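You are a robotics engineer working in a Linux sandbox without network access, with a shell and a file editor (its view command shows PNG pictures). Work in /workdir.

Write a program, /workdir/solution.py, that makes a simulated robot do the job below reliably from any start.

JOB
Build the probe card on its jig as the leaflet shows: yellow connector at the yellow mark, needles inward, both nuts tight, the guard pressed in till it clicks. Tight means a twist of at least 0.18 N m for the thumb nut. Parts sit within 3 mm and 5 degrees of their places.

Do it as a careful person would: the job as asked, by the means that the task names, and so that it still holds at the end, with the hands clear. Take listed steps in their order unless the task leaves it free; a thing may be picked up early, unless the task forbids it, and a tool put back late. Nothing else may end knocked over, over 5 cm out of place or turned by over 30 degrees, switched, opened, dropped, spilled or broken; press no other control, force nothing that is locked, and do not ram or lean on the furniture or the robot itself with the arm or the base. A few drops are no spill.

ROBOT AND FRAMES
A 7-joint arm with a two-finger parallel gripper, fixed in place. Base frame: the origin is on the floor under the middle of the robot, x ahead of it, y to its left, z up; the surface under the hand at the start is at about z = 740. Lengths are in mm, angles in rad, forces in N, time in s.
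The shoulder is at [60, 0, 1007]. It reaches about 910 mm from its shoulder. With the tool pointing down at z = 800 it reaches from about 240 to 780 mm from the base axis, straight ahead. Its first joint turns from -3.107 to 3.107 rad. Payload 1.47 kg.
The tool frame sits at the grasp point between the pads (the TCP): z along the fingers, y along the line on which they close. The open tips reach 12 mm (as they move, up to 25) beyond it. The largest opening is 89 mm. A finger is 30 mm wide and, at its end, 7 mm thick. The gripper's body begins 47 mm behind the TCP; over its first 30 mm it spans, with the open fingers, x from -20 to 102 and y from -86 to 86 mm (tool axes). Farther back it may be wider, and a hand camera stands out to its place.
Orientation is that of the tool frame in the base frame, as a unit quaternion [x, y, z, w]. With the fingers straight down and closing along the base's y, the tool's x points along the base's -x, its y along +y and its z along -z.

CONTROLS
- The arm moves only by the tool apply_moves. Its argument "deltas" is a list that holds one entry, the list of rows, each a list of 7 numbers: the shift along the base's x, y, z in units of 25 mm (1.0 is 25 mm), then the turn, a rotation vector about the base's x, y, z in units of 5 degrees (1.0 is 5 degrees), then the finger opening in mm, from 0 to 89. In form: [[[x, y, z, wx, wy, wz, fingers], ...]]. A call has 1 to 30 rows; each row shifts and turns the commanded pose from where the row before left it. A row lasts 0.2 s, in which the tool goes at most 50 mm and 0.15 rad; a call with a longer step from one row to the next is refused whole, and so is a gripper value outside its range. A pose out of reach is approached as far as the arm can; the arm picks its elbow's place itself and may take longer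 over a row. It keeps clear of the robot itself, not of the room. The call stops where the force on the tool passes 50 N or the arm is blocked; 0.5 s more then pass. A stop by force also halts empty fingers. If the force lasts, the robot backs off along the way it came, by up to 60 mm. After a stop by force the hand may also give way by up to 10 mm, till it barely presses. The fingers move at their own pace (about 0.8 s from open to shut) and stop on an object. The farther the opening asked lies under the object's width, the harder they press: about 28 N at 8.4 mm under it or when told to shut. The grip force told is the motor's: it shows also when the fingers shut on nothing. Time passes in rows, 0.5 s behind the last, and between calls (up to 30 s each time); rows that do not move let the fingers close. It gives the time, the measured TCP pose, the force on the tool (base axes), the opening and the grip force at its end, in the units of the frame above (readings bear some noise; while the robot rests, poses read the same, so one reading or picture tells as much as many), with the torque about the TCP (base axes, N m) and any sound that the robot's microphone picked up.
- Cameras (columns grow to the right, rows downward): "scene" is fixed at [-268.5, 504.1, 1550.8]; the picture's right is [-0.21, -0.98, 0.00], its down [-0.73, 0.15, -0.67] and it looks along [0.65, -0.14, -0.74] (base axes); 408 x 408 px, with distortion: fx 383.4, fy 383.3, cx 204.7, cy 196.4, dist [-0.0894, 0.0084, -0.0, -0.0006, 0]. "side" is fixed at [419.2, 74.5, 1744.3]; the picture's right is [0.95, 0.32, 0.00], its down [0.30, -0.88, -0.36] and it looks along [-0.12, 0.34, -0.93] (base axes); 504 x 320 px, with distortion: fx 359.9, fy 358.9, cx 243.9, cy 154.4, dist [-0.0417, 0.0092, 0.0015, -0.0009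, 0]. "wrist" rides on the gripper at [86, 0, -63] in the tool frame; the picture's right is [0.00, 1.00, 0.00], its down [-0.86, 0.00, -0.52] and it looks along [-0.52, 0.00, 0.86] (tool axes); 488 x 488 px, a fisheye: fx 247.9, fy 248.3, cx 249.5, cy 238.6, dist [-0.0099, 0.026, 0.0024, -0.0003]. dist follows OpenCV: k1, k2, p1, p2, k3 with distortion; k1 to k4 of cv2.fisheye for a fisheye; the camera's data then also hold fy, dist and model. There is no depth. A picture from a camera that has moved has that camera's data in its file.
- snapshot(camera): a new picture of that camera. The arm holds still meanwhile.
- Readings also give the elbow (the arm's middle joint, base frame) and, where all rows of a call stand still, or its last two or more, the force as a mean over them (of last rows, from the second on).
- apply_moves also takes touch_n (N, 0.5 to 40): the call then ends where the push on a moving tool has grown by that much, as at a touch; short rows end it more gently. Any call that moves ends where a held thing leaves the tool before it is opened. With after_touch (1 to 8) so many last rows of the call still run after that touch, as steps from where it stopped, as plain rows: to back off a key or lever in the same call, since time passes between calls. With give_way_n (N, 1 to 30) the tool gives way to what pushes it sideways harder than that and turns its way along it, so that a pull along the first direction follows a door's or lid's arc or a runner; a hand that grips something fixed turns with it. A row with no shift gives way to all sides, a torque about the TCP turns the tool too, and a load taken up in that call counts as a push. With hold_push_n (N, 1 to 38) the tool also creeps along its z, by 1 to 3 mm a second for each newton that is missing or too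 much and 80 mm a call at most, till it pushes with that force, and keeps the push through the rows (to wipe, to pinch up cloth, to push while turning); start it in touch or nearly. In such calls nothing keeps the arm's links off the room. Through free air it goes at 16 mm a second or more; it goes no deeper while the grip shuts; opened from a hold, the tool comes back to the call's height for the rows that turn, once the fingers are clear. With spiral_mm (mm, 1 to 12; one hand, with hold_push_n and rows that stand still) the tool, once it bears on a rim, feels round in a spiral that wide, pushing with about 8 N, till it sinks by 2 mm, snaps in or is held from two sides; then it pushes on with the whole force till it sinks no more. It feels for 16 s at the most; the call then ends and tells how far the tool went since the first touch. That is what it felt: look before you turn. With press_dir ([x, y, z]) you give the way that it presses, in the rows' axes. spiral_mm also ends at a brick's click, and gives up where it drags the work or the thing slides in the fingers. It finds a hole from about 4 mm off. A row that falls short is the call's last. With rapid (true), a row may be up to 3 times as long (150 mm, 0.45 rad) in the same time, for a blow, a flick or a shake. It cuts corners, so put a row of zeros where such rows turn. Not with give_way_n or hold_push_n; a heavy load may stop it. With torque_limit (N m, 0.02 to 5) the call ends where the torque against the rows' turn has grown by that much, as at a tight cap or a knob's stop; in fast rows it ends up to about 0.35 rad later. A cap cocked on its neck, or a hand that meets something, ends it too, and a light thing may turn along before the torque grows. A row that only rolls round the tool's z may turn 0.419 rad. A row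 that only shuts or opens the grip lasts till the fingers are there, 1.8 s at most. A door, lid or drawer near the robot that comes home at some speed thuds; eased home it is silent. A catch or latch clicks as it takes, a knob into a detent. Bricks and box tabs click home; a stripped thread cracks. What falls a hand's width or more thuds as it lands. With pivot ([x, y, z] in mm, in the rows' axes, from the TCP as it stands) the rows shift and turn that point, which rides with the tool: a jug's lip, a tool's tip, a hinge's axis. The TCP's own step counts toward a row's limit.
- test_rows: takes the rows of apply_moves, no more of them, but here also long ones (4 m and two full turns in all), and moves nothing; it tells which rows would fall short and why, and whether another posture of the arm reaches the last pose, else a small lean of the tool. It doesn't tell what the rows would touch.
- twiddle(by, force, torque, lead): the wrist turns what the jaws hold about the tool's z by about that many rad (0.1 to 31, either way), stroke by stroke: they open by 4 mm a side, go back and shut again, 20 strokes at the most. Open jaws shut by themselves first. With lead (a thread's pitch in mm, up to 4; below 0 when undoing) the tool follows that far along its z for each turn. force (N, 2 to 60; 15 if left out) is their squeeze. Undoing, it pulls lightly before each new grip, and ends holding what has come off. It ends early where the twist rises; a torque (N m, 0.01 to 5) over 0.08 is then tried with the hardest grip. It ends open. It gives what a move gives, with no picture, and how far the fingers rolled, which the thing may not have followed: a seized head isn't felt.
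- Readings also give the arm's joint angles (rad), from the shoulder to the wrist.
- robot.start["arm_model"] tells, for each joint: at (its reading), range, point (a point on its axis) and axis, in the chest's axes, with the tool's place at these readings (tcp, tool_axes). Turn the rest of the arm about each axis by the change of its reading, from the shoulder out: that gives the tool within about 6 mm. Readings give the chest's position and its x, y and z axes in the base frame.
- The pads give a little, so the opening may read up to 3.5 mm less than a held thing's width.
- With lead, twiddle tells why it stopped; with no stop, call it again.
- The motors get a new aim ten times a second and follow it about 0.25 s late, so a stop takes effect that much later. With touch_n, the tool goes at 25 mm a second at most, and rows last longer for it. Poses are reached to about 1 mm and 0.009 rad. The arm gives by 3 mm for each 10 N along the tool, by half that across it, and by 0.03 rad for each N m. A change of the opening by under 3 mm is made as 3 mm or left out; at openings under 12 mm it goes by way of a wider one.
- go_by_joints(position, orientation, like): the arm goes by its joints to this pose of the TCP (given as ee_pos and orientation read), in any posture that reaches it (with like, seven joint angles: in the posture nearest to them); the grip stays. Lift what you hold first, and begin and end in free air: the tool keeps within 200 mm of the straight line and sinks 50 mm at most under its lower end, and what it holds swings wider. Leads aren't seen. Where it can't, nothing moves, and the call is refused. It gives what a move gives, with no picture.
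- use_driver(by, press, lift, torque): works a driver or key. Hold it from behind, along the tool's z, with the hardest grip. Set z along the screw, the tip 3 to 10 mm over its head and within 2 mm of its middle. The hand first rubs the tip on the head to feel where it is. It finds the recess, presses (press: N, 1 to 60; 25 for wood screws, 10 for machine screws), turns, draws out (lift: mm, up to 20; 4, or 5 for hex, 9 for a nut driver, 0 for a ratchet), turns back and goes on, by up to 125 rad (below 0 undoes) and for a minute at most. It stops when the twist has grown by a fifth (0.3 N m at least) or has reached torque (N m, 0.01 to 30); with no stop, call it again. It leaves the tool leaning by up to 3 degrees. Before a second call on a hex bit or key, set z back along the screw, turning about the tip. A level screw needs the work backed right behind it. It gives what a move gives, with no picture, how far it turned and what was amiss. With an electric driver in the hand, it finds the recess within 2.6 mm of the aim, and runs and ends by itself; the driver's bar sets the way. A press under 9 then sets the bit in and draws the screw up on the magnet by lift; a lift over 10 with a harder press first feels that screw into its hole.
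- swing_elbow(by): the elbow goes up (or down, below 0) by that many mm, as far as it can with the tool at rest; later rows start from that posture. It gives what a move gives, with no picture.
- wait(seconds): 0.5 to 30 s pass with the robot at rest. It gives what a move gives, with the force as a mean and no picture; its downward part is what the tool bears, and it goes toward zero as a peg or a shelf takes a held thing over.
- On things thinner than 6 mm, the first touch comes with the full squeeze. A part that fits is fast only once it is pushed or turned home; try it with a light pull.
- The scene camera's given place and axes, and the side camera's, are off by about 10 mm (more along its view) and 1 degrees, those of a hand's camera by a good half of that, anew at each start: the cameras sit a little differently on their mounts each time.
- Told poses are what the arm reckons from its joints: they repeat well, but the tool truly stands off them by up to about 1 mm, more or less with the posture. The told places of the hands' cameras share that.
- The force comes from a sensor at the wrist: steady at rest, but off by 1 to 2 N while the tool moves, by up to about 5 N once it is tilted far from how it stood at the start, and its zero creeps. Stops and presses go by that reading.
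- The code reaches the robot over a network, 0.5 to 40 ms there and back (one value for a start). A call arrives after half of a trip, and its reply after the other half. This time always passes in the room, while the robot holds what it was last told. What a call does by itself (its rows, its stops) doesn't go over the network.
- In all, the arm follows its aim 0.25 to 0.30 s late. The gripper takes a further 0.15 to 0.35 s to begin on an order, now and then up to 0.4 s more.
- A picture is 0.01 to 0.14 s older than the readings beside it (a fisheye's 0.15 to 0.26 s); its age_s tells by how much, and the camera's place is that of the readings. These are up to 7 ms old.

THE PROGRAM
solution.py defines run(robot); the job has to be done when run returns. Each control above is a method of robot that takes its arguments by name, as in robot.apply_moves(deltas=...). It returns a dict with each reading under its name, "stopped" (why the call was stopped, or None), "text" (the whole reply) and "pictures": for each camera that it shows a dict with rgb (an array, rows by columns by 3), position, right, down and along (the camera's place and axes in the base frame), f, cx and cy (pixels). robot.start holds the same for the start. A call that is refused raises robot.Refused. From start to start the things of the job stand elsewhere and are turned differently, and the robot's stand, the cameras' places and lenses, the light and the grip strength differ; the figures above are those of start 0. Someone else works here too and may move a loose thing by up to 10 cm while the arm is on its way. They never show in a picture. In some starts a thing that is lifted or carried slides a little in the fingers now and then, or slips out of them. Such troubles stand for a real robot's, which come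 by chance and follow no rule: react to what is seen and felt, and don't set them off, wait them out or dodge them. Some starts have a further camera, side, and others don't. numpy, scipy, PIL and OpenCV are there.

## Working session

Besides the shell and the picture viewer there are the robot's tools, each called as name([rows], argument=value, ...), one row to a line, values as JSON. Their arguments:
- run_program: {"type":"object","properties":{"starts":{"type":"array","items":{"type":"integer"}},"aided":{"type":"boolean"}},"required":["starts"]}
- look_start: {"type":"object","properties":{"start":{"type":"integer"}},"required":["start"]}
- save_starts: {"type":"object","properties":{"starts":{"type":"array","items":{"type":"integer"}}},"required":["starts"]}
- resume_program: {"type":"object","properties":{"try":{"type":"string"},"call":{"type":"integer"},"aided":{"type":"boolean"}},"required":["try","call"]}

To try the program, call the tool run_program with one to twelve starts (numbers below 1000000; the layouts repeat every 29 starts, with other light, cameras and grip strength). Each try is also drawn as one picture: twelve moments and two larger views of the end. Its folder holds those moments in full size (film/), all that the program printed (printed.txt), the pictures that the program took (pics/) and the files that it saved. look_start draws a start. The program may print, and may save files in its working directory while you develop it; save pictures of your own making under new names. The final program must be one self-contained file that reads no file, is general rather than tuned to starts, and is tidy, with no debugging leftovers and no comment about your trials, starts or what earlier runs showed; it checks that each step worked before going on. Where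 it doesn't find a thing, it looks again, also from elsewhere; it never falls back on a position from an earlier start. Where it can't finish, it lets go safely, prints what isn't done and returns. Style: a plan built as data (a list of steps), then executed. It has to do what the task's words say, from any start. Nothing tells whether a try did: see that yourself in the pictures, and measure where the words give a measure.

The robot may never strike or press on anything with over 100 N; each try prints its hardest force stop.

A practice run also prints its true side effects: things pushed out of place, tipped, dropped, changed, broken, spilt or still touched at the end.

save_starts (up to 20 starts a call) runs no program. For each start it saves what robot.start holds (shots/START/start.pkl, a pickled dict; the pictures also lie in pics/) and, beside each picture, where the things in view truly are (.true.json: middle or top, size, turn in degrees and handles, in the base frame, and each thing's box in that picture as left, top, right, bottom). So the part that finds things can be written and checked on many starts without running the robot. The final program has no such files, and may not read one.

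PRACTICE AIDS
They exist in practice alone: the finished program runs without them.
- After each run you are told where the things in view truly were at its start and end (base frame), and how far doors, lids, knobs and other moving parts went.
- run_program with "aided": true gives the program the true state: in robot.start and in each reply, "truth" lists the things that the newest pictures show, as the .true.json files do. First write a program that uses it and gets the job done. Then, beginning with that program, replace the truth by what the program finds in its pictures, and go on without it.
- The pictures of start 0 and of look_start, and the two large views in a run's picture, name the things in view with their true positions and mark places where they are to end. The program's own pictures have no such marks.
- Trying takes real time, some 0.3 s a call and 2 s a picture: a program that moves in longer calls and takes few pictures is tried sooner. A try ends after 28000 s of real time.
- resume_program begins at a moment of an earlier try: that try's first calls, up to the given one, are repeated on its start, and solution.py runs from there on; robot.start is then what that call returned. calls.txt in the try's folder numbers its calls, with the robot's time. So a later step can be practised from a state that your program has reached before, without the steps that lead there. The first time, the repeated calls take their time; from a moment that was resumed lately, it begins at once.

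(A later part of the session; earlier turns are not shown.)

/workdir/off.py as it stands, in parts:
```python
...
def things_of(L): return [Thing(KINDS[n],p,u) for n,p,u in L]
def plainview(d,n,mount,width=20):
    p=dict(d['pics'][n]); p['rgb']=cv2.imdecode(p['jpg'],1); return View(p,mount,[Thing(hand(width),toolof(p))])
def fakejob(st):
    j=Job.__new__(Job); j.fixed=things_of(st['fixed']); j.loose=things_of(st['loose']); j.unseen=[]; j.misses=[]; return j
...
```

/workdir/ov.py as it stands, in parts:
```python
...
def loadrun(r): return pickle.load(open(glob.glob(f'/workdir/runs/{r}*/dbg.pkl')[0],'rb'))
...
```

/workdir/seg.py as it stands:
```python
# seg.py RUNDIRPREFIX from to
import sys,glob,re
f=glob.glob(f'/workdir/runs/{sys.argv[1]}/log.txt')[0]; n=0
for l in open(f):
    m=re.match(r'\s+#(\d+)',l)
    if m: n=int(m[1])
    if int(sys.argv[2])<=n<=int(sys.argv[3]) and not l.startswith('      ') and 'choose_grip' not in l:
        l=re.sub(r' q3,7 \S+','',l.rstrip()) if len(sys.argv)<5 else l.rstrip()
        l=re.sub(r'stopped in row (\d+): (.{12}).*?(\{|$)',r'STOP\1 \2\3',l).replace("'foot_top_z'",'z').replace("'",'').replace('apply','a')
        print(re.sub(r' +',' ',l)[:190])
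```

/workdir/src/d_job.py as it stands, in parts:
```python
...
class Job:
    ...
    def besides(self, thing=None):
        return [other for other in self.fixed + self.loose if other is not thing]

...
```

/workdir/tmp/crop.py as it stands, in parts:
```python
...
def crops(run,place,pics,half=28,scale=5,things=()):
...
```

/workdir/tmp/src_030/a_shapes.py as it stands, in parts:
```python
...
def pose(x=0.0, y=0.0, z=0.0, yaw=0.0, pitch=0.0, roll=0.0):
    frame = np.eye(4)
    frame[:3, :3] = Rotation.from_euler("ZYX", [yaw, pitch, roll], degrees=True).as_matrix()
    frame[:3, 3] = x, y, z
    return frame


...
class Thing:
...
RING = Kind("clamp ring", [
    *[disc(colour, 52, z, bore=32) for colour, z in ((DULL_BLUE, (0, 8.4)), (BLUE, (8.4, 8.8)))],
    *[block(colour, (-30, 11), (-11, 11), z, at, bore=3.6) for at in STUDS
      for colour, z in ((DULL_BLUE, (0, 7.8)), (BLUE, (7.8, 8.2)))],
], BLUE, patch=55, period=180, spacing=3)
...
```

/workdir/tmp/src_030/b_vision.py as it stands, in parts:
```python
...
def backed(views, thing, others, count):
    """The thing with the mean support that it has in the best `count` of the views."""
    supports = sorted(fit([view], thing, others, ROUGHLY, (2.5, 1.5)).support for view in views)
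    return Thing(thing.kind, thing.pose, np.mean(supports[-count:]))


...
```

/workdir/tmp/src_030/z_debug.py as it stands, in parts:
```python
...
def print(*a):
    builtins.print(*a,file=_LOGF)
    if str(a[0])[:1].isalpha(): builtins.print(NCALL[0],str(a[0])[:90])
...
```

run_program(starts=[100,101,102,103,104,105], aided=false)

```text
start 100: the program ran to its end; ended at 720 s after 211 calls; force stops 0; side effects: none; picture: runs/030_start100/film.png
truly, at the start (base frame, mm): probe board middle [302.0, 688.0, 751.0], turned -172.0 degrees; red probe middle [235.0, 469.0, 749.0], turned -21.0 degrees; white probe middle [405.0, 297.0, 749.0], turned 125.0 degrees; red probe middle [208.0, 533.0, 749.0], turned -109.0 degrees; white probe middle [443.0, 229.0, 749.0], turned 50.0 degrees; red probe middle [173.0, 569.0, 749.0], turned 61.0 degrees; white probe middle [480.0, 198.0, 749.0], turned 38.0 degrees; red probe middle [112.0, 564.0, 749.0], turned -134.0 degrees; white probe middle [535.0, 174.0, 749.0], turned -82.0 degrees; clamp ring middle [579.0, 309.0, 744.0], turned -70.0 degrees; thumb nut middle [275.0, 399.0, 747.0], turned -26.0 degrees; thumb nut middle [346.0, 340.0, 747.0], turned 64.0 degrees; needle guard middle [330.0, 448.0, 753.0], turned -139.0 degrees; squeegee middle [46.0, 725.0, 756.0], turned -45.0 degrees
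truly, at the end (base frame, mm): probe board middle [443.0, 499.0, 765.0], turned -45.0 degrees; red probe middle [467.0, 483.0, 766.0], turned -22.0 degrees; white probe middle [467.0, 507.0, 766.0], turned 23.0 degrees; red probe middle [409.0, 507.0, 766.0], turned 157.0 degrees; white probe middle [450.0, 465.0, 766.0], turned -67.0 degrees; red probe middle [451.0, 524.0, 766.0], turned 67.0 degrees; white probe middle [409.0, 482.0, 766.0], turned -157.0 degrees; red probe middle [426.0, 465.0, 766.0], turned -112.0 degrees; white probe middle [426.0, 524.0, 766.0], turned 112.0 degrees; clamp ring middle [438.0, 495.0, 780.0], turned -45.0 degrees; thumb nut middle [382.0, 552.0, 790.0], turned -71.0 degrees; thumb nut middle [495.0, 439.0, 790.0], turned 17.0 degrees; needle guard middle [438.0, 495.0, 790.0], turned -151.0 degrees; probe card leaflet middle [611.0, 739.0, 873.0], turned -42.0 degrees; paste pot middle [155.0, 764.0, 758.0], turned -45.0 degrees
211 END calls 211 pics 51 real 1094s

start 101: the program ran to its end; ended at 772 s after 227 calls; force stops 0; side effects: none; picture: runs/030_start101/film.png
truly, at the start (base frame, mm): probe board middle [368.0, 681.0, 751.0], turned 74.0 degrees; red probe middle [287.0, 502.0, 749.0], turned -99.0 degrees; white probe middle [490.0, 274.0, 749.0], turned 65.0 degrees; red probe middle [199.0, 527.0, 749.0], turned -101.0 degrees; white probe middle [532.0, 192.0, 749.0], turned 16.0 degrees; red probe middle [239.0, 585.0, 749.0], turned -104.0 degrees; white probe middle [611.0, 239.0, 749.0], turned 118.0 degrees; red probe middle [156.0, 585.0, 749.0], turned -101.0 degrees; white probe middle [614.0, 166.0, 749.0], turned 38.0 degrees; clamp ring middle [655.0, 398.0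, 744.0], turned -163.0 degrees; thumb nut middle [324.0, 412.0, 747.0], turned 77.0 degrees; thumb nut middle [554.0, 268.0, 747.0], turned 20.0 degrees; needle guard middle [424.0, 316.0, 753.0], turned -50.0 degrees
truly, at the end (base frame, mm): probe board middle [514.0, 500.0, 765.0], turned -45.0 degrees; red probe middle [538.0, 483.0, 766.0], turned -22.0 degrees; white probe middle [538.0, 507.0, 766.0], turned 23.0 degrees; red probe middle [498.0, 465.0, 766.0], turned -112.0 degrees; white probe middle [480.0, 482.0, 766.0], turned -157.0 degrees; red probe middle [480.0, 507.0, 766.0], turned 158.0 degrees; white probe middle [497.0, 523.0, 766.0], turned 113.0 degrees; red probe middle [521.0, 524.0, 766.0], turned 68.0 degrees; white probe middle [521.0, 465.0, 766.0], turned -67.0 degrees; clamp ring middle [509.0, 495.0, 780.0], turned -45.0 degrees; thumb nut middle [452.0, 552.0, 790.0], turned 29.0 degrees; thumb nut middle [566.0, 439.0, 791.0], turned 5.0 degrees; needle guard middle [509.0, 495.0, 790.0], turned -37.0 degrees; probe card leaflet middle [658.0, 730.0, 873.0], turned -42.0 degrees; paste pot middle [226.0, 764.0, 758.0], turned -45.0 degrees
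227 END calls 227 pics 57 real 1140s

start 102: the program ran to its end; ended at 705 s after 218 calls; force stops 0; side effects: none; picture: runs/030_start102/film.png
truly, at the start (base frame, mm): probe board middle [368.0, 647.0, 751.0], turned 45.0 degrees; red probe middle [353.0, 382.0, 749.0], turned -132.0 degrees; white probe middle [508.0, 259.0, 749.0], turned 75.0 degrees; red probe middle [279.0, 525.0, 749.0], turned 27.0 degrees; white probe middle [598.0, 276.0, 749.0], turned 19.0 degrees; red probe middle [220.0, 490.0, 749.0], turned -58.0 degrees; white probe middle [620.0, 197.0, 749.0], turned 31.0 degrees; red probe middle [202.0, 614.0, 749.0], turned 135.0 degrees; white probe middle [556.0, 159.0, 749.0], turned -95.0 degrees; clamp ring middle [688.0, 390.0, 744.0], turned -17.0 degrees; thumb nut middle [349.0, 449.0, 747.0], turned -87.0 degrees; thumb nut middle [521.0, 326.0, 747.0], turned -143.0 degrees; needle guard middle [424.0, 358.0, 753.0], turned -51.0 degrees
truly, at the end (base frame, mm): probe board middle [514.0, 499.0, 765.0], turned -45.0 degrees; red probe middle [538.0, 482.0, 766.0], turned -23.0 degrees; white probe middle [497.0, 524.0, 766.0], turned 112.0 degrees; red probe middle [497.0, 465.0, 766.0], turned -112.0 degrees; white probe middle [539.0, 506.0, 766.0], turned 23.0 degrees; red probe middle [480.0, 507.0, 766.0], turned 158.0 degrees; white probe middle [521.0, 465.0, 766.0], turned -68.0 degrees; red probe middle [522.0, 524.0, 766.0], turned 68.0 degrees; white probe middle [480.0, 482.0, 766.0], turned -157.0 degrees; clamp ring middle [509.0, 495.0, 780.0], turned -45.0 degrees; thumb nut middle [452.0, 552.0, 790.0], turned -133.0 degrees; thumb nut middle [566.0, 439.0, 790.0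], turned -159.0 degrees; needle guard middle [509.0, 495.0, 790.0], turned -39.0 degrees; probe card leaflet middle [714.0, 683.0, 873.0], turned -44.0 degrees; paste pot middle [226.0, 764.0, 758.0], turned -45.0 degrees
217 END calls 217 pics 53 real 1057s

start 103: the program ran to its end; ended at 864 s after 273 calls; force stops 0; side effects: none; picture: runs/030_start103/film.png
truly, at the start (base frame, mm): probe board middle [379.0, 704.0, 751.0], turned 141.0 degrees; red probe middle [284.0, 437.0, 749.0], turned 34.0 degrees; white probe middle [539.0, 280.0, 749.0], turned 139.0 degrees; red probe middle [292.0, 589.0, 749.0], turned 53.0 degrees; white probe middle [511.0, 212.0, 749.0], turned 90.0 degrees; red probe middle [237.0, 537.0, 749.0], turned -37.0 degrees; white probe middle [711.0, 280.0, 749.0], turned -177.0 degrees; red probe middle [173.0, 583.0, 749.0], turned -70.0 degrees; white probe middle [635.0, 203.0, 749.0], turned 178.0 degrees; clamp ring middle [658.0, 371.0, 744.0], turned 38.0 degrees; thumb nut middle [347.0, 526.0, 747.0], turned -7.0 degrees; thumb nut middle [426.0, 256.0, 747.0], turned 40.0 degrees; needle guard middle [416.0, 370.0, 753.0], turned -49.0 degrees
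truly, at the end (base frame, mm): probe board middle [514.0, 500.0, 765.0], turned -45.0 degrees; red probe middle [522.0, 524.0, 766.0], turned 67.0 degrees; white probe middle [539.0, 507.0, 766.0], turned 23.0 degrees; red probe middle [481.0, 507.0, 766.0], turned 158.0 degrees; white probe middle [525.0, 466.0, 766.0], turned -69.0 degrees; red probe middle [539.0, 483.0, 766.0], turned -22.0 degrees; white probe middle [480.0, 482.0, 766.0], turned -157.0 degrees; red probe middle [494.0, 467.0, 766.0], turned -110.0 degrees; white probe middle [497.0, 524.0, 766.0], turned 112.0 degrees; clamp ring middle [509.0, 495.0, 780.0], turned 135.0 degrees; thumb nut middle [566.0, 439.0, 790.0], turned -65.0 degrees; thumb nut middle [452.0, 552.0, 790.0], turned 19.0 degrees; needle guard middle [509.0, 495.0, 790.0], turned -36.0 degrees; probe card leaflet middle [777.0, 633.0, 873.0], turned -52.0 degrees; paste pot middle [226.0, 764.0, 758.0], turned -45.0 degrees
168 clamp ring onto the studs: the part has slipped out of the fingers
237 guard into the ring: the part has slipped out of the fingers
273 END calls 273 pics 74 real 1265s

start 104: the program ran to its end; ended at 808 s after 221 calls; force stops 0; side effects: none; picture: runs/030_start104/film.png
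truly, at the start (base frame, mm): probe board middle [289.0, 725.0, 751.0], turned -129.0 degrees; red probe middle [226.0, 446.0, 749.0], turned 82.0 degrees; white probe middle [354.0, 305.0, 749.0], turned 134.0 degrees; red probe middle [253.0, 497.0, 749.0], turned -54.0 degrees; white probe middle [449.0, 283.0, 749.0], turned 57.0 degrees; red probe middle [134.0, 633.0, 749.0], turned -73.0 degrees; white probe middle [509.0, 250.0, 749.0], turned 39.0 degrees; red probe middle [82.0, 611.0, 749.0], turned -56.0 degrees; white probe middle [566.0, 220.0, 749.0], turned 27.0 degrees; clamp ring middle [652.0, 345.0, 744.0], turned -84.0 degrees; thumb nut middle [175.0, 562.0, 747.0], turned 17.0 degrees; thumb nut middle [436.0, 334.0, 747.0], turned 78.0 degrees; needle guard middle [342.0, 404.0, 753.0], turned -50.0 degrees
truly, at the end (base frame, mm): probe board middle [444.0, 500.0, 765.0], turned -45.0 degrees; red probe middle [452.0, 525.0, 766.0], turned 67.0 degrees; white probe middle [469.0, 507.0, 766.0], turned 22.0 degrees; red probe middle [468.0, 483.0, 766.0], turned -22.0 degrees; white probe middle [410.0, 483.0, 766.0], turned -157.0 degrees; red probe middle [410.0, 507.0, 766.0], turned 157.0 degrees; white probe middle [427.0, 525.0, 766.0], turned 112.0 degrees; red probe middle [427.0, 466.0, 766.0], turned -112.0 degrees; white probe middle [451.0, 466.0, 766.0], turned -68.0 degrees; clamp ring middle [439.0, 495.0, 780.0], turned 135.0 degrees; thumb nut middle [382.0, 552.0, 790.0], turned -32.0 degrees; thumb nut middle [495.0, 439.0, 790.0], turned 59.0 degrees; needle guard middle [439.0, 495.0, 790.0], turned -68.0 degrees; probe card leaflet middle [687.0, 659.0, 873.0], turned -47.0 degrees; paste pot middle [155.0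, 764.0, 758.0], turned -45.0 degrees
221 END calls 221 pics 51 real 1235s

start 105: the program ran to its end; ended at 794 s after 231 calls; force stops 0; side effects: none; picture: runs/030_start105/film.png
truly, at the start (base frame, mm): probe board middle [315.0, 570.0, 751.0], turned 71.0 degrees; red probe middle [282.0, 340.0, 749.0], turned 15.0 degrees; white probe middle [448.0, 246.0, 749.0], turned -155.0 degrees; red probe middle [209.0, 334.0, 749.0], turned 155.0 degrees; white probe middle [525.0, 148.0, 749.0], turned -166.0 degrees; red probe middle [257.0, 406.0, 749.0], turned -175.0 degrees; white probe middle [553.0, 91.0, 749.0], turned 28.0 degrees; red probe middle [186.0, 457.0, 749.0], turned -17.0 degrees; white probe middle [599.0, 184.0, 749.0], turned 120.0 degrees; clamp ring middle [662.0, 283.0, 744.0], turned -33.0 degrees; thumb nut middle [310.0, 253.0, 747.0], turned 39.0 degrees; thumb nut middle [462.0, 188.0, 747.0], turned 104.0 degrees; needle guard middle [373.0, 305.0, 753.0], turned 95.0 degrees; paste pot middle [191.0, 658.0, 758.0], turned -45.0 degrees; squeegee middle [81.0, 619.0, 756.0], turned -45.0 degrees
truly, at the end (base frame, mm): probe board middle [478.0, 394.0, 765.0], turned -45.0 degrees; red probe middle [485.0, 418.0, 766.0], turned 68.0 degrees; white probe middle [461.0, 418.0, 766.0], turned 113.0 degrees; red probe middle [461.0, 360.0, 766.0], turned -112.0 degrees; white probe middle [444.0, 377.0, 766.0], turned -157.0 degrees; red probe middle [502.0, 377.0, 766.0], turned -23.0 degrees; white probe middle [503.0, 401.0, 766.0], turned 23.0 degrees; red probe middle [444.0, 401.0, 766.0], turned 158.0 degrees; white probe middle [485.0, 359.0, 766.0], turned -67.0 degrees; clamp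 ring middle [474.0, 389.0, 780.0], turned -45.0 degrees; thumb nut middle [417.0, 446.0, 790.0], turned 18.0 degrees; thumb nut middle [530.0, 332.0, 790.0], turned 89.0 degrees; needle guard middle [474.0, 389.0, 790.0], turned 108.0 degrees; probe card leaflet middle [620.0, 642.0, 873.0], turned -42.0 degrees; paste pot middle [191.0, 658.0, 758.0], turned -45.0 degrees
158 clamp ring onto the studs: the fingers met something over the clamp ring
231 END calls 231 pics 58 real 1147s
```

```bash
cd /workdir && export PYTHONPATH=.:$PYTHONPATH; python3 seg.py 030_start103 158 215 | cut -c1-170; ls runs/030_start103 runs/030_start103/film
```

```text
 #158 a6 {touch_n: 4} p[525.8, 452.3, 791.0] w9.9 F[-0.9, 0.8, 0.0] STOP6 the force on
 #159 a2 p[525.8, 452.2, 791.0] w9.9 F[-0.8, 0.8, -0.2]
 #160 a2 p[525.9, 452.2, 791.0] w20.7 F[-0.8, 0.6, -0.4]
 #161 a6 p[525.6, 451.9, 834.8] w20.7 F[-0.8, 0.4, -0.3]
 fit pic162 board sup 0.81 at [509.48 495.05 754.04 -45.27 -0.11 0.05] d [-0.8 -0.77 0.09 -0.13 -0.05 -0.03]
 fit pic162 white probe sup 0.79 at [525.48 455.3 757.15 -67.77 -0.08 0.1 ] d [-0.15 -0.22 0.05 0.01 -0. 0.01]
== clamp ring onto the studs after call 162 t=335.1
 #163 a18 p[633.3, 404.4, 825.2] w32.6 F[-0.4, 0.3, -0.6]
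 search pic164 clamp ring sup 0.84 at [658.27 371.72 739.73 37.52 0.04 -0.01] d [ 0.44 0.03 -0.11 0.17 0.02 -0.02]
 grasp clamp ring [ -0. 40.8 26.5 -0. 0. 180. ] twist -2 tilt 0 strain 1.8
 #165 a2 p[633.1, 404.4, 787.6] w32.6 F[-1.0, 0.1, -0.9]
 #166 a5 {touch_n: 5} p[633.6, 404.7, 765.9] w32.6 F[-0.9, 0.3, -0.6]
 #167 a2 p[633.5, 404.8, 766.1] w23.1 F[-0.7, 0.1, 0.0]
 #168 a30 p[488.7, 360.8, 838.9] w0.0 F[-0.4, 0.2, -0.8] STOP30 the held thi
clamp ring onto the studs: the part has slipped out of the fingers
 #169 a2 p[488.7, 360.8, 838.9] w10.9 F[-0.7, 0.2, -0.6]
 #170 a1 p[488.7, 360.9, 838.9] w10.9 F[-1.0, 0.2, -0.5]
 #171 a28 p[608.2, 298.7, 918.7] w20.1 F[-0.9, 0.4, -0.5]
 #173 a10 p[460.8, 446.3, 919.7] w20.1 F[-0.8, 0.3, -1.0]
 #175 a11 p[312.8, 595.8, 919.5] w20.1 F[-0.8, 0.1, -0.9]
 #177 a18 p[312.9, 595.3, 919.6] w20.1 F[-1.0, 0.1, -0.7]
 #179 a10 p[460.4, 446.4, 920.0] w20.1 F[-0.7, 0.6, -0.5]
 #181 a11 p[608.7, 297.8, 919.3] w20.1 F[-1.1, 0.2, -0.6]
 take_stock 2.4s
 strays clamp ring near [522.01 385.44 818.3 ] 0.9s [541.6 371.61 759.22] [228.02 765.13 771.05]
 #183 a18 p[522.0, 385.8, 937.2] w20.1 F[-0.9, 0.2, -0.8]
 #185 a17 p[521.4, 386.1, 937.5] w20.1 F[-0.8, 0.4, -0.8]
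 #187 a17 p[521.8, 386.0, 937.4] w20.1 F[-0.8, 0.2, -0.5]
 strays clamp ring near [522.01 385.44 818.3 ] 0.1s [538.71 378.68 761.64]
 examine 30.7s (clamp ring, np.float64(0.92), array([540.31, 372.64, 753.57, 111.24, -8.53, -0.48]), tilt, 9, elev, np.float64(0.0), )
 #189 a9 p[502.5, 354.6, 824.6] w32.6 F[-1.2, 0.0, -0.4]
 search pic190 clamp ring sup 0.86 at [540.4 372.74 753.45 111.42 -8.48 -0.53] d [ 0.04 -0.11 -0.13 0.18 0.05 -0.02]
 grasp clamp ring [ 0. 40.8 26.5 -0. 0. 180. ] twist -73 tilt 9 strain 0.1
 #191 a1 p[503.4, 354.3, 800.7] w32.6 F[-0.4, 0.3, -0.6]
 #192 a5 {touch_n: 5} p[503.6, 354.5, 778.3] w32.6 F[-0.9, -0.1, -0.3]
 #193 a2 p[503.5, 354.5, 778.4] w23.1 F[-1.0, -0.2, -0.4]
 #194 a18 p[480.8, 466.3, 825.2] w23.1 F[-0.7, 0.2, -2.4]
 fit pic195 clamp ring sup 0.84 at [510.6 495.19 799.36 134.68 0.98 -1.14] d [-0.11 -0.46 -0.69 -0.04 0.72 -0.56]
 fit pic195 clamp ring sup 0.84 at [510.61 495.19 799.35 134.68 1. -1.13] d [-0.14 -0.51 3.3 -0.04 0.74 -0.55]
 fit pic195 clamp ring sup 0.84 at [510.62 495.19 799.33 134.67 1.01 -1.14] d [-0.16 -0.55 7.29 -0.04 0.75 -0.56]
 fit pic195 board sup 0.73 at [510.16 495.4 753.91 -44.81 -0.06 0.11] d [-0.56 -0.05 -0.04 0.33 0. 0.02]
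 #196 a1 p[480.6, 466.6, 821.7] w23.1 F[-0.5, 0.1, -2.1]
 #197 a12 {touch_n: 8} p[481.4, 466.4, 801.5] w23.1 F[-2.1, -0.5, 2.3]
 #198 a2 p[481.4, 466.4, 801.5] w23.1 F[-1.8, -0.6, 2.3]
 #199 a2 p[481.2, 466.4, 801.5] w34.0 F[-0.9, 0.2, -0.5]
 #200 a7 p[481.2, 466.1, 872.6] w34.0 F[-1.0, 0.4, -0.8]
 fit pic201 board sup 0.77 at [510.55 494.94 754.08 -44.9 -0.02 0.15] d [ 0.04 -0.1 0.13 0.24 0.04 0.07]
 fit pic201 clamp ring sup 0.84 at [510.71 494.69 775.03 135.06 0.05 -0.2 ] d [-0.3 0. -0.05 -0.04 0.02 -0.05]
== thumb nut 1 after call 201 t=427.1
 #202 a14 p[348.2, 527.0, 824.0] w36.7 F[-0.8, 0.3, -0.7]
 search pic203 thumb nut sup 0.78 at [347.91 526.73 740. -4.38 0. -0. ] d [-0.28 -0.46 -0. -2.71 0. -0. ]
 grasp thumb nut [ 0. -0. 30.5 60. 0. 180. ] twist 3 tilt 0 strain 0.0
 #204 a2 p[348.4, 527.5, 791.7] w36.7 F[-0.6, 0.2, -0.7]
 #205 a5 {touch_n: 5} p[347.6, 526.5, 769.6] w36.7 F[-0.9, 0.3, -0.6]
 #206 a2 p[347.7, 526.6, 769.7] w25.5 F[-0.7, 0.2, -0.3]
 #207 a24 p[566.7, 438.0, 829.1] w25.2 F[-0.9, 0.2, -0.9]
 fit pic208 thumb nut sup 0.75 at [567.45 437.91 799.84 -15.06 0.27 -0.2 ] d [ 0.64 0.04 0.45 0. 0.07 -0.08]
 fit pic208 thumb nut sup 0.75 at [567.35 437.82 799.7 -15.06 0.27 -0.21] d [ 0.56 -0.09 4.3 0. 0.07 -0.09]
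 fit pic208 thumb nut sup 0.15 at [565.6 439.21 790.29 -15.06 0.13 -0.14] d [-1.48 0.81 -1.11 -0. -0.07 -0.02]
 fit pic208 board sup 0.77 at [510.4 495.42 753.66 -44.97 -0.14 0.05] d [-0.41 0.14 -0.29 0.17 -0.07 -0.04]
 #209 a1 p[566.0, 438.7, 823.9] w25.2 F[-0.6, 0.1, -0.8]
 #210 a8 {touch_n: 6} p[565.8, 439.3, 818.8] w25.2 F[-0.9, 0.2, -0.4] STOP6 the force on
 #211 a2 p[565.8, 439.3, 818.8] w25.2 F[-0.7, 0.1, -0.6]
 #212 twidd {by: 30, force: 15, torque: 0.26, lead: 1.0} p[565.5, 438.9, 815.0] w38.4 F[-0.4, 0.2, -0.2] {fingers rolled: 18.675, strokes: 7}
 #213 twidd {by: 30, force: 15, torque: 0.26, lead: 1.0} p[565.4, 438.2, 811.8] w38.4 F[-0.1, 0.6, -0.6] {fingers rolled: 15.708, strokes: 6}
 #214 twidd {by: 30, force: 15, torque: 0.26, lead: 1.0} p[565.3, 438.3, 810.8] w38.4 F[-0.3, 0.5, -0.7] the twist at the wrist rose to the torque asked for {fingers roll
 #215 a5 p[565.1, 438.6, 834.9] w38.4 F[-0.6, 0.8, -0.5]
 fit pic216 board sup 0.74 at [510.53 495.27 753.54 -44.96 -0.13 0.06] d [-0.21 0.13 -0.41 0.18 -0.06 -0.02]
 fit pic216 thumb nut sup 0.83 at [566.64 439.26 782.92 8.04 -0.12 -0.07] d [-0.35 0.56 0.01 0. 0.01 -0. ]
== thumb nut 2 after call 216 t=607.3
runs/030_start103:
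calls.txt
dbg.pkl
film
film.png
log.txt
pics
printed.txt
solution.py

runs/030_start103/film:
00_0s.png
01_29s.png
02_79s.png
03_101s.png
04_134s.png
05_175s.png
06_229s.png
07_295s.png
08_366s.png
09_432s.png
10_689s.png
11_864s.png
```

View /workdir/runs/030_start103/film.png

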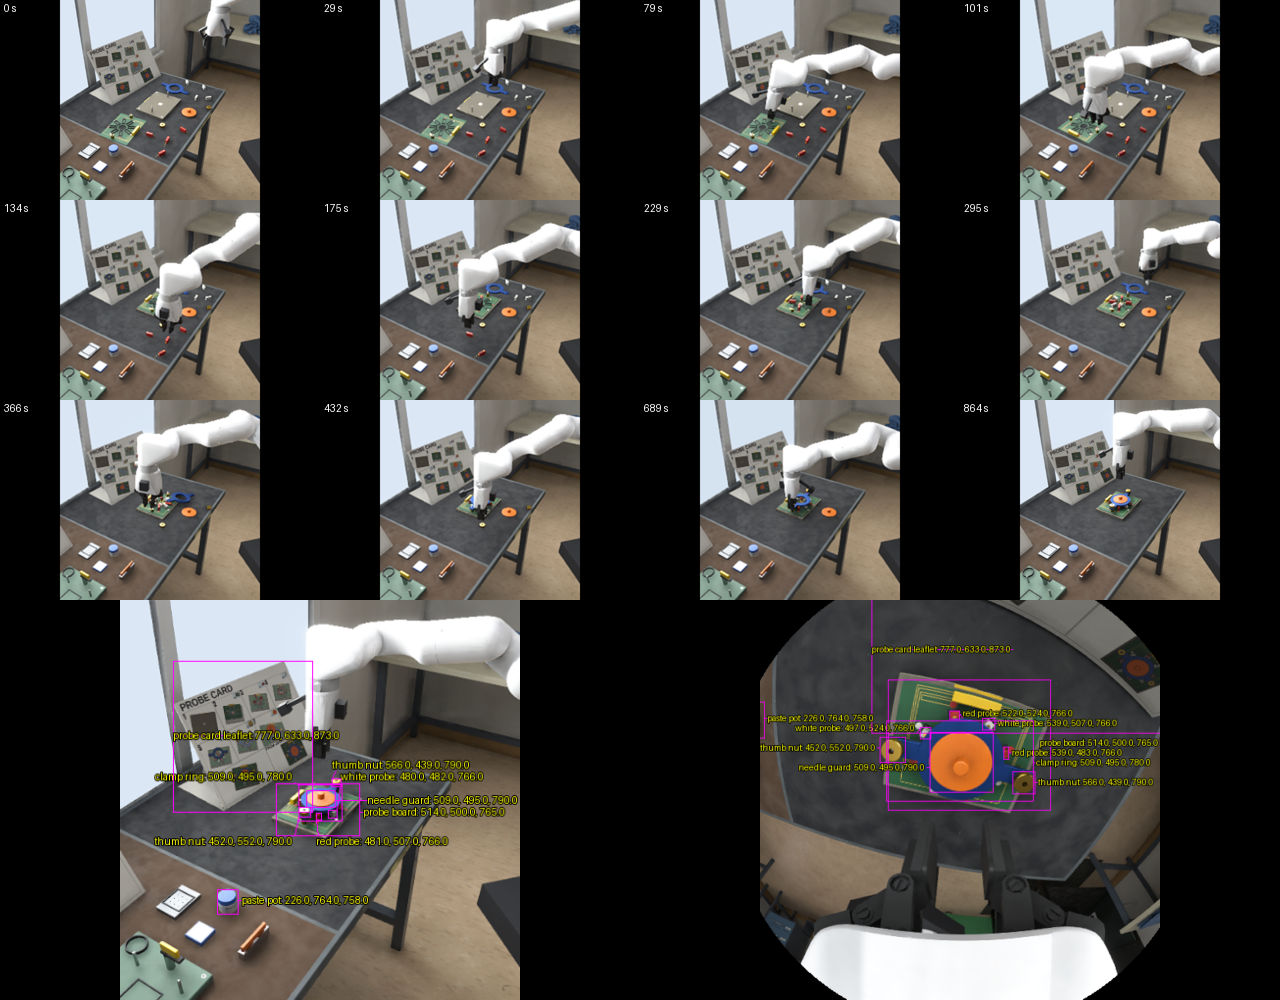

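```bash
cd /workdir && export PYTHONPATH=.:$PYTHONPATH && python3 seg.py 030_start103 228 275 | grep -v 'fit pic' | cut -c1-150; python3 - <<'E'
from tmp.crop import *
d=loadrun('030_start103'); print([n for n in d['pics'] if n>160])
st=d['states'][162]; P=[t for t in things_of(st['fixed']) if 'probe' in t.kind.name and t.pose[1,3]<465]
N=[n for n in d['pics'] if n>160]
sel=[162,174,180,184,188,201]; sel2=[n for n in N if n>236][-7:]
cv2.imwrite('tmp/a.png',np.vstack([crops('030_start103',(509,452,766),s,40,4,P) for s in (sel,[216]+sel2[-5:])]))
E
```

```text
 #228 twidd {by: 30, force: 15, torque: 0.26, lead: 1.0} p[452.3, 551.2, 815.0] w38.4 F[-0.4, 0.3, -0.6] {fingers rolled: 15.708, strokes: 6}
 #229 twidd {by: 30, force: 15, torque: 0.26, lead: 1.0} p[452.3, 551.4, 813.9] w38.8 F[-0.7, 0.4, -0.5] the twist at the wrist rose to the torque ask
 #230 a5 p[452.0, 551.5, 834.7] w38.8 F[-0.6, 0.8, -0.6]
== guard into the ring after call 231 t=787.4
 #232 a11 p[417.3, 370.4, 825.5] w27.5 F[-0.6, 0.5, -0.3]
 search pic233 guard sup 0.96 at [417.66 371.11 739.99 4.09 -0.01 -0. ] d [ 0.22 0.51 -0. 2.12 -0.01 0. ]
 grasp guard [ 0. -0. 39. 45. 0. 180.] twist -1 tilt 0 strain 0.0
 #234 a1 p[417.3, 371.5, 801.1] w27.5 F[-0.6, 0.7, -0.4]
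 #235 a5 {touch_n: 5} p[417.5, 371.1, 777.9] w27.5 F[-0.7, 0.5, -0.3]
 #236 a2 p[417.3, 371.0, 779.2] w17.7 F[-0.6, 0.3, -0.4]
 #237 a19 p[453.5, 419.7, 836.9] w0.0 F[-0.4, 0.7, -0.4] STOP8 the held thi
guard into the ring: the part has slipped out of the fingers
 #238 a2 p[453.6, 419.6, 837.0] w10.9 F[-0.6, 0.6, -0.4]
 #239 a1 p[453.6, 419.6, 837.0] w10.9 F[-0.6, 0.8, -0.5]
 #240 a19 p[609.0, 296.5, 920.3] w20.1 F[-0.8, 0.5, -0.5]
 #242 a11 p[460.7, 445.4, 920.4] w20.1 F[-0.2, 0.8, -0.4]
 #244 a11 p[312.3, 595.3, 920.1] w20.1 F[-0.8, 0.8, -0.3]
 #246 a19 p[312.8, 595.6, 920.3] w20.1 F[-0.7, 0.5, -0.4]
 #248 a11 p[460.6, 446.6, 919.9] w20.1 F[-0.7, 0.7, -0.5]
 #250 a11 p[608.8, 297.9, 920.1] w20.1 F[-0.7, 1.0, -0.4]
 take_stock 0.0s
 strays guard near [453.94 419.81 806.18] 2.1s [441.71 403.72 754.05] [716.31 183.45 765.12]
 #252 a18 p[442.1, 404.3, 855.4] w20.1 F[-0.7, 0.6, -0.6]
 #254 a17 p[442.0, 404.4, 855.8] w20.1 F[-0.5, 0.7, -0.5]
 #256 a17 p[442.6, 404.4, 855.9] w20.1 F[-0.6, 0.7, -0.4]
 strays guard near [441.71 403.72 754.05] 0.2s [441.36 402.94 757.85]
 examine 18.7s (guard, np.float64(0.96), array([441.12, 402.99, 740.39, 1.23, -0.7 , 0.06]), tilt, 1, elev, np.float64(0.0), )
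 #258 a18 p[440.8, 403.2, 824.2] w27.9 F[-0.6, 0.8, -0.7]
 search pic259 guard sup 0.95 at [441.65 403.58 740.39 2.59 -0.7 0.07] d [ 0.54 0.58 -0.01 1.35 0. 0.02]
 grasp guard [ 0. 0. 39. 45. 0. 180.] twist 0 tilt 1 strain 0.0
 #260 a1 p[441.4, 403.5, 801.5] w27.9 F[-0.6, 0.9, -0.1]
 #261 a5 {touch_n: 5} p[441.8, 403.5, 779.1] w27.9 F[-0.7, 1.1, -0.2]
 #262 a2 p[441.9, 403.5, 779.2] w17.7 F[-0.7, 1.0, -0.4]
 #263 a18 p[511.3, 495.0, 829.5] w17.7 F[-0.7, 0.7, -0.7]
 #265 a1 p[509.8, 495.5, 827.4] w17.7 F[-0.8, 0.9, -0.7]
 #266 a7 {touch_n: 5} p[510.7, 496.3, 817.7] w17.7 F[-1.4, 0.1, 3.8]
 #267 a2 p[510.7, 496.4, 817.7] w17.7 F[-1.4, 0.2, 3.9]
 #268 a8 {touch_n: 15} p[510.1, 496.4, 816.4] w17.7 F[-0.8, 0.7, -0.4] STOP6 the force on{heard: snap}
 #269 a2 p[510.1, 496.3, 816.4] w17.7 F[0.4, 3.1, -1.2]
 #270 a2 p[509.9, 495.3, 816.4] w28.6 F[-0.6, 1.0, -0.4]
 #271 a5 p[509.7, 495.4, 835.2] w28.6 F[-1.1, 0.9, -0.4]
 #273 a4 p[509.7, 495.6, 939.4] w28.6 F[-0.4, 1.1, -0.8]
END calls 273 pics 74 real 1265s
[162, 164, 172, 174, 176, 178, 180, 182, 184, 186, 188, 190, 195, 201, 203, 208, 216, 218, 223, 231, 233, 241, 243, 245, 247, 249, 251, 253, 255, 257, 259, 264, 272]
```

View /workdir/tmp/a.png

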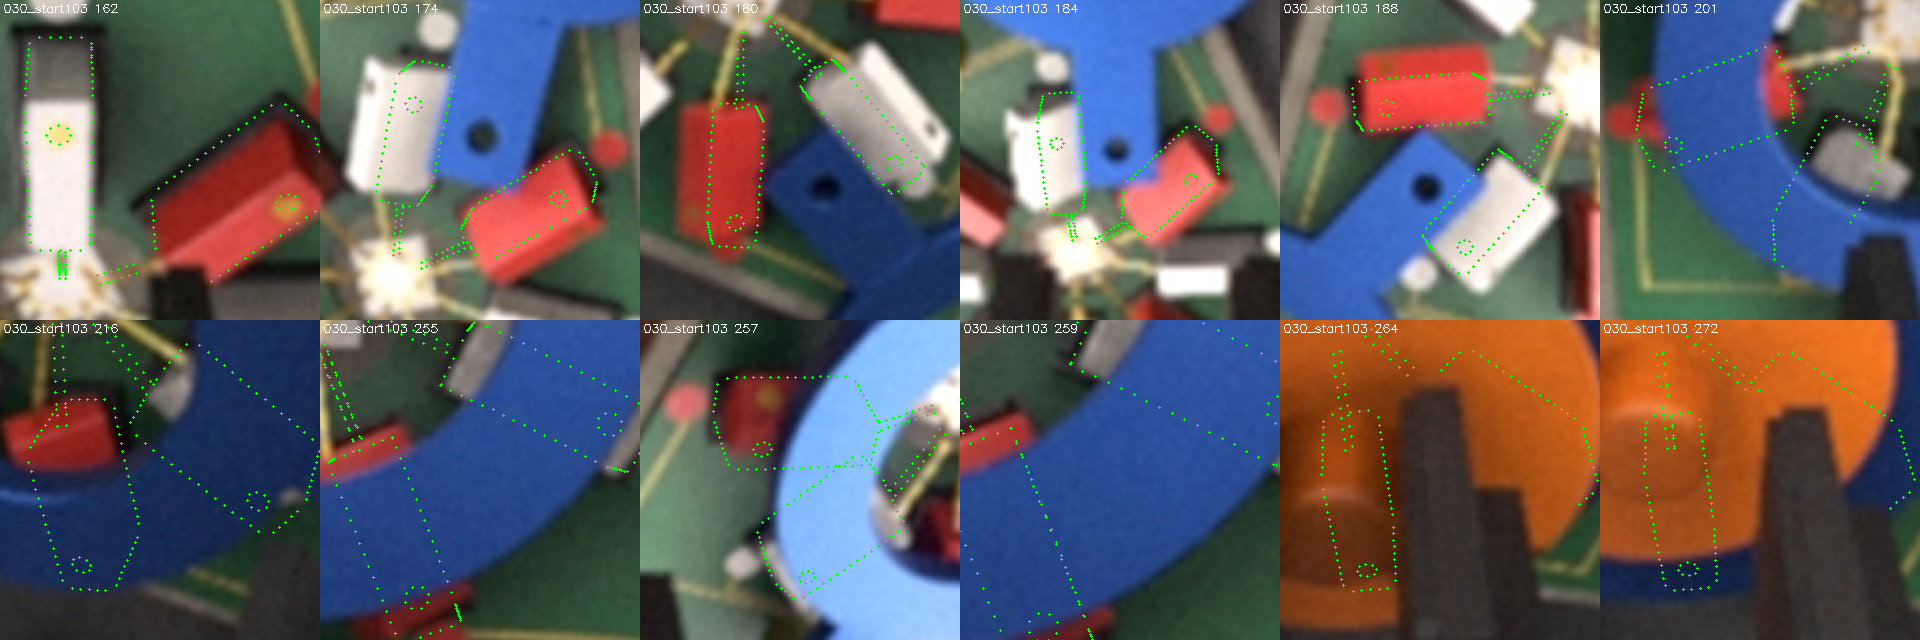

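```bash
cd /workdir && export PYTHONPATH=.:$PYTHONPATH && python3 seg.py 030_start105 154 176 | cut -c1-150; python3 - <<'E'
from tmp.crop import *
d=loadrun('030_start103'); st=d['states'][162]; j=fakejob(st); j.loose=[t for t in j.loose if t.kind is not RING]+[Thing(RING,pose(540.31,372.64,753.57,111.24,-8.53,-.48))]
for N,k in (((184,186,188),3),((172,174,176,178,180,182),2)):
    V=[plainview(d,n,st['mount']) for n in N]
    print([ (t.kind.name[0],round(backed(V,t,j.besides(t),k).support,2)) for t in j.fixed if 'probe' in t.kind.name])
E
```

```text
 #155 a17 p[670.4, 243.5, 825.1] w33.1 F[-0.1, 0.0, 0.3]
 search pic156 clamp ring sup 0.87 at [662.24 283.12 740. -33.22 0.01 -0.06] d [ 0.51 0.79 0.03 -179.96 0.01 -0.06]
 grasp clamp ring [ -28.85 28.85 26.5 -135. 0. -180. ] twist 10 tilt 0 strain 1.5
 #157 a2 p[670.8, 243.2, 788.1] w33.1 F[0.0, -0.1, 0.5]
 #158 a5 {touch_n: 5} p[670.8, 242.9, 773.8] w33.1 F[-0.1, 0.0, 1.2] STOP5 the force on
clamp ring onto the studs: the fingers met something over the clamp ring
 #159 a3 p[669.9, 242.9, 834.6] w33.1 F[-0.1, 0.2, 0.4]
 #160 a15 p[574.4, 191.7, 920.2] w20.2 F[0.0, -0.1, 0.2]
 #162 a11 p[425.7, 339.2, 919.8] w20.2 F[0.0, 0.0, 0.3]
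 #164 a11 p[276.8, 488.3, 920.4] w20.2 F[-0.1, 0.0, 0.2]
 #166 a18 p[276.5, 488.4, 920.0] w20.2 F[0.1, 0.0, 0.2]
 #168 a11 p[425.8, 339.7, 919.8] w20.2 F[-0.1, 0.0, 0.3]
 #170 a10 p[574.1, 190.9, 920.3] w20.2 F[-0.1, -0.1, 0.1]
 take_stock 0.9s
 #172 a8 p[620.3, 189.8, 824.2] w33.1 F[0.0, 0.0, 0.2]
 search pic173 clamp ring sup 0.87 at [610.45 229.05 740.09 -31.31 0.03 -0.05] d [ -0.16 0.18 0.22 179.97 0.04 -0.04]
 grasp clamp ring [ -28.85 28.85 26.5 -135. 0. -180. ] twist 5 tilt 0 strain 1.4
 #174 a2 p[620.4, 189.5, 788.7] w33.1 F[0.3, 0.1, 0.1]
 #175 a5 {touch_n: 5} p[620.2, 189.1, 766.4] w33.1 F[0.0, -0.1, 0.4]
 #176 a2 p[620.2, 189.0, 766.5] w23.0 F[0.1, -0.2, 0.3]
[('r', np.float64(0.81)), ('r', np.float64(0.49)), ('r', np.float64(0.89)), ('r', np.float64(0.37)), ('w', np.float64(0.65)), ('w', np.float64(0.64)), ('w', np.float64(0.74)), ('w', np.float64(0.32))]
[('r', np.float64(0.83)), ('r', np.float64(0.82)), ('r', np.float64(0.89)), ('r', np.float64(0.59)), ('w', np.float64(0.71)), ('w', np.float64(0.72)), ('w', np.float64(0.84)), ('w', np.float64(0.23))]
```

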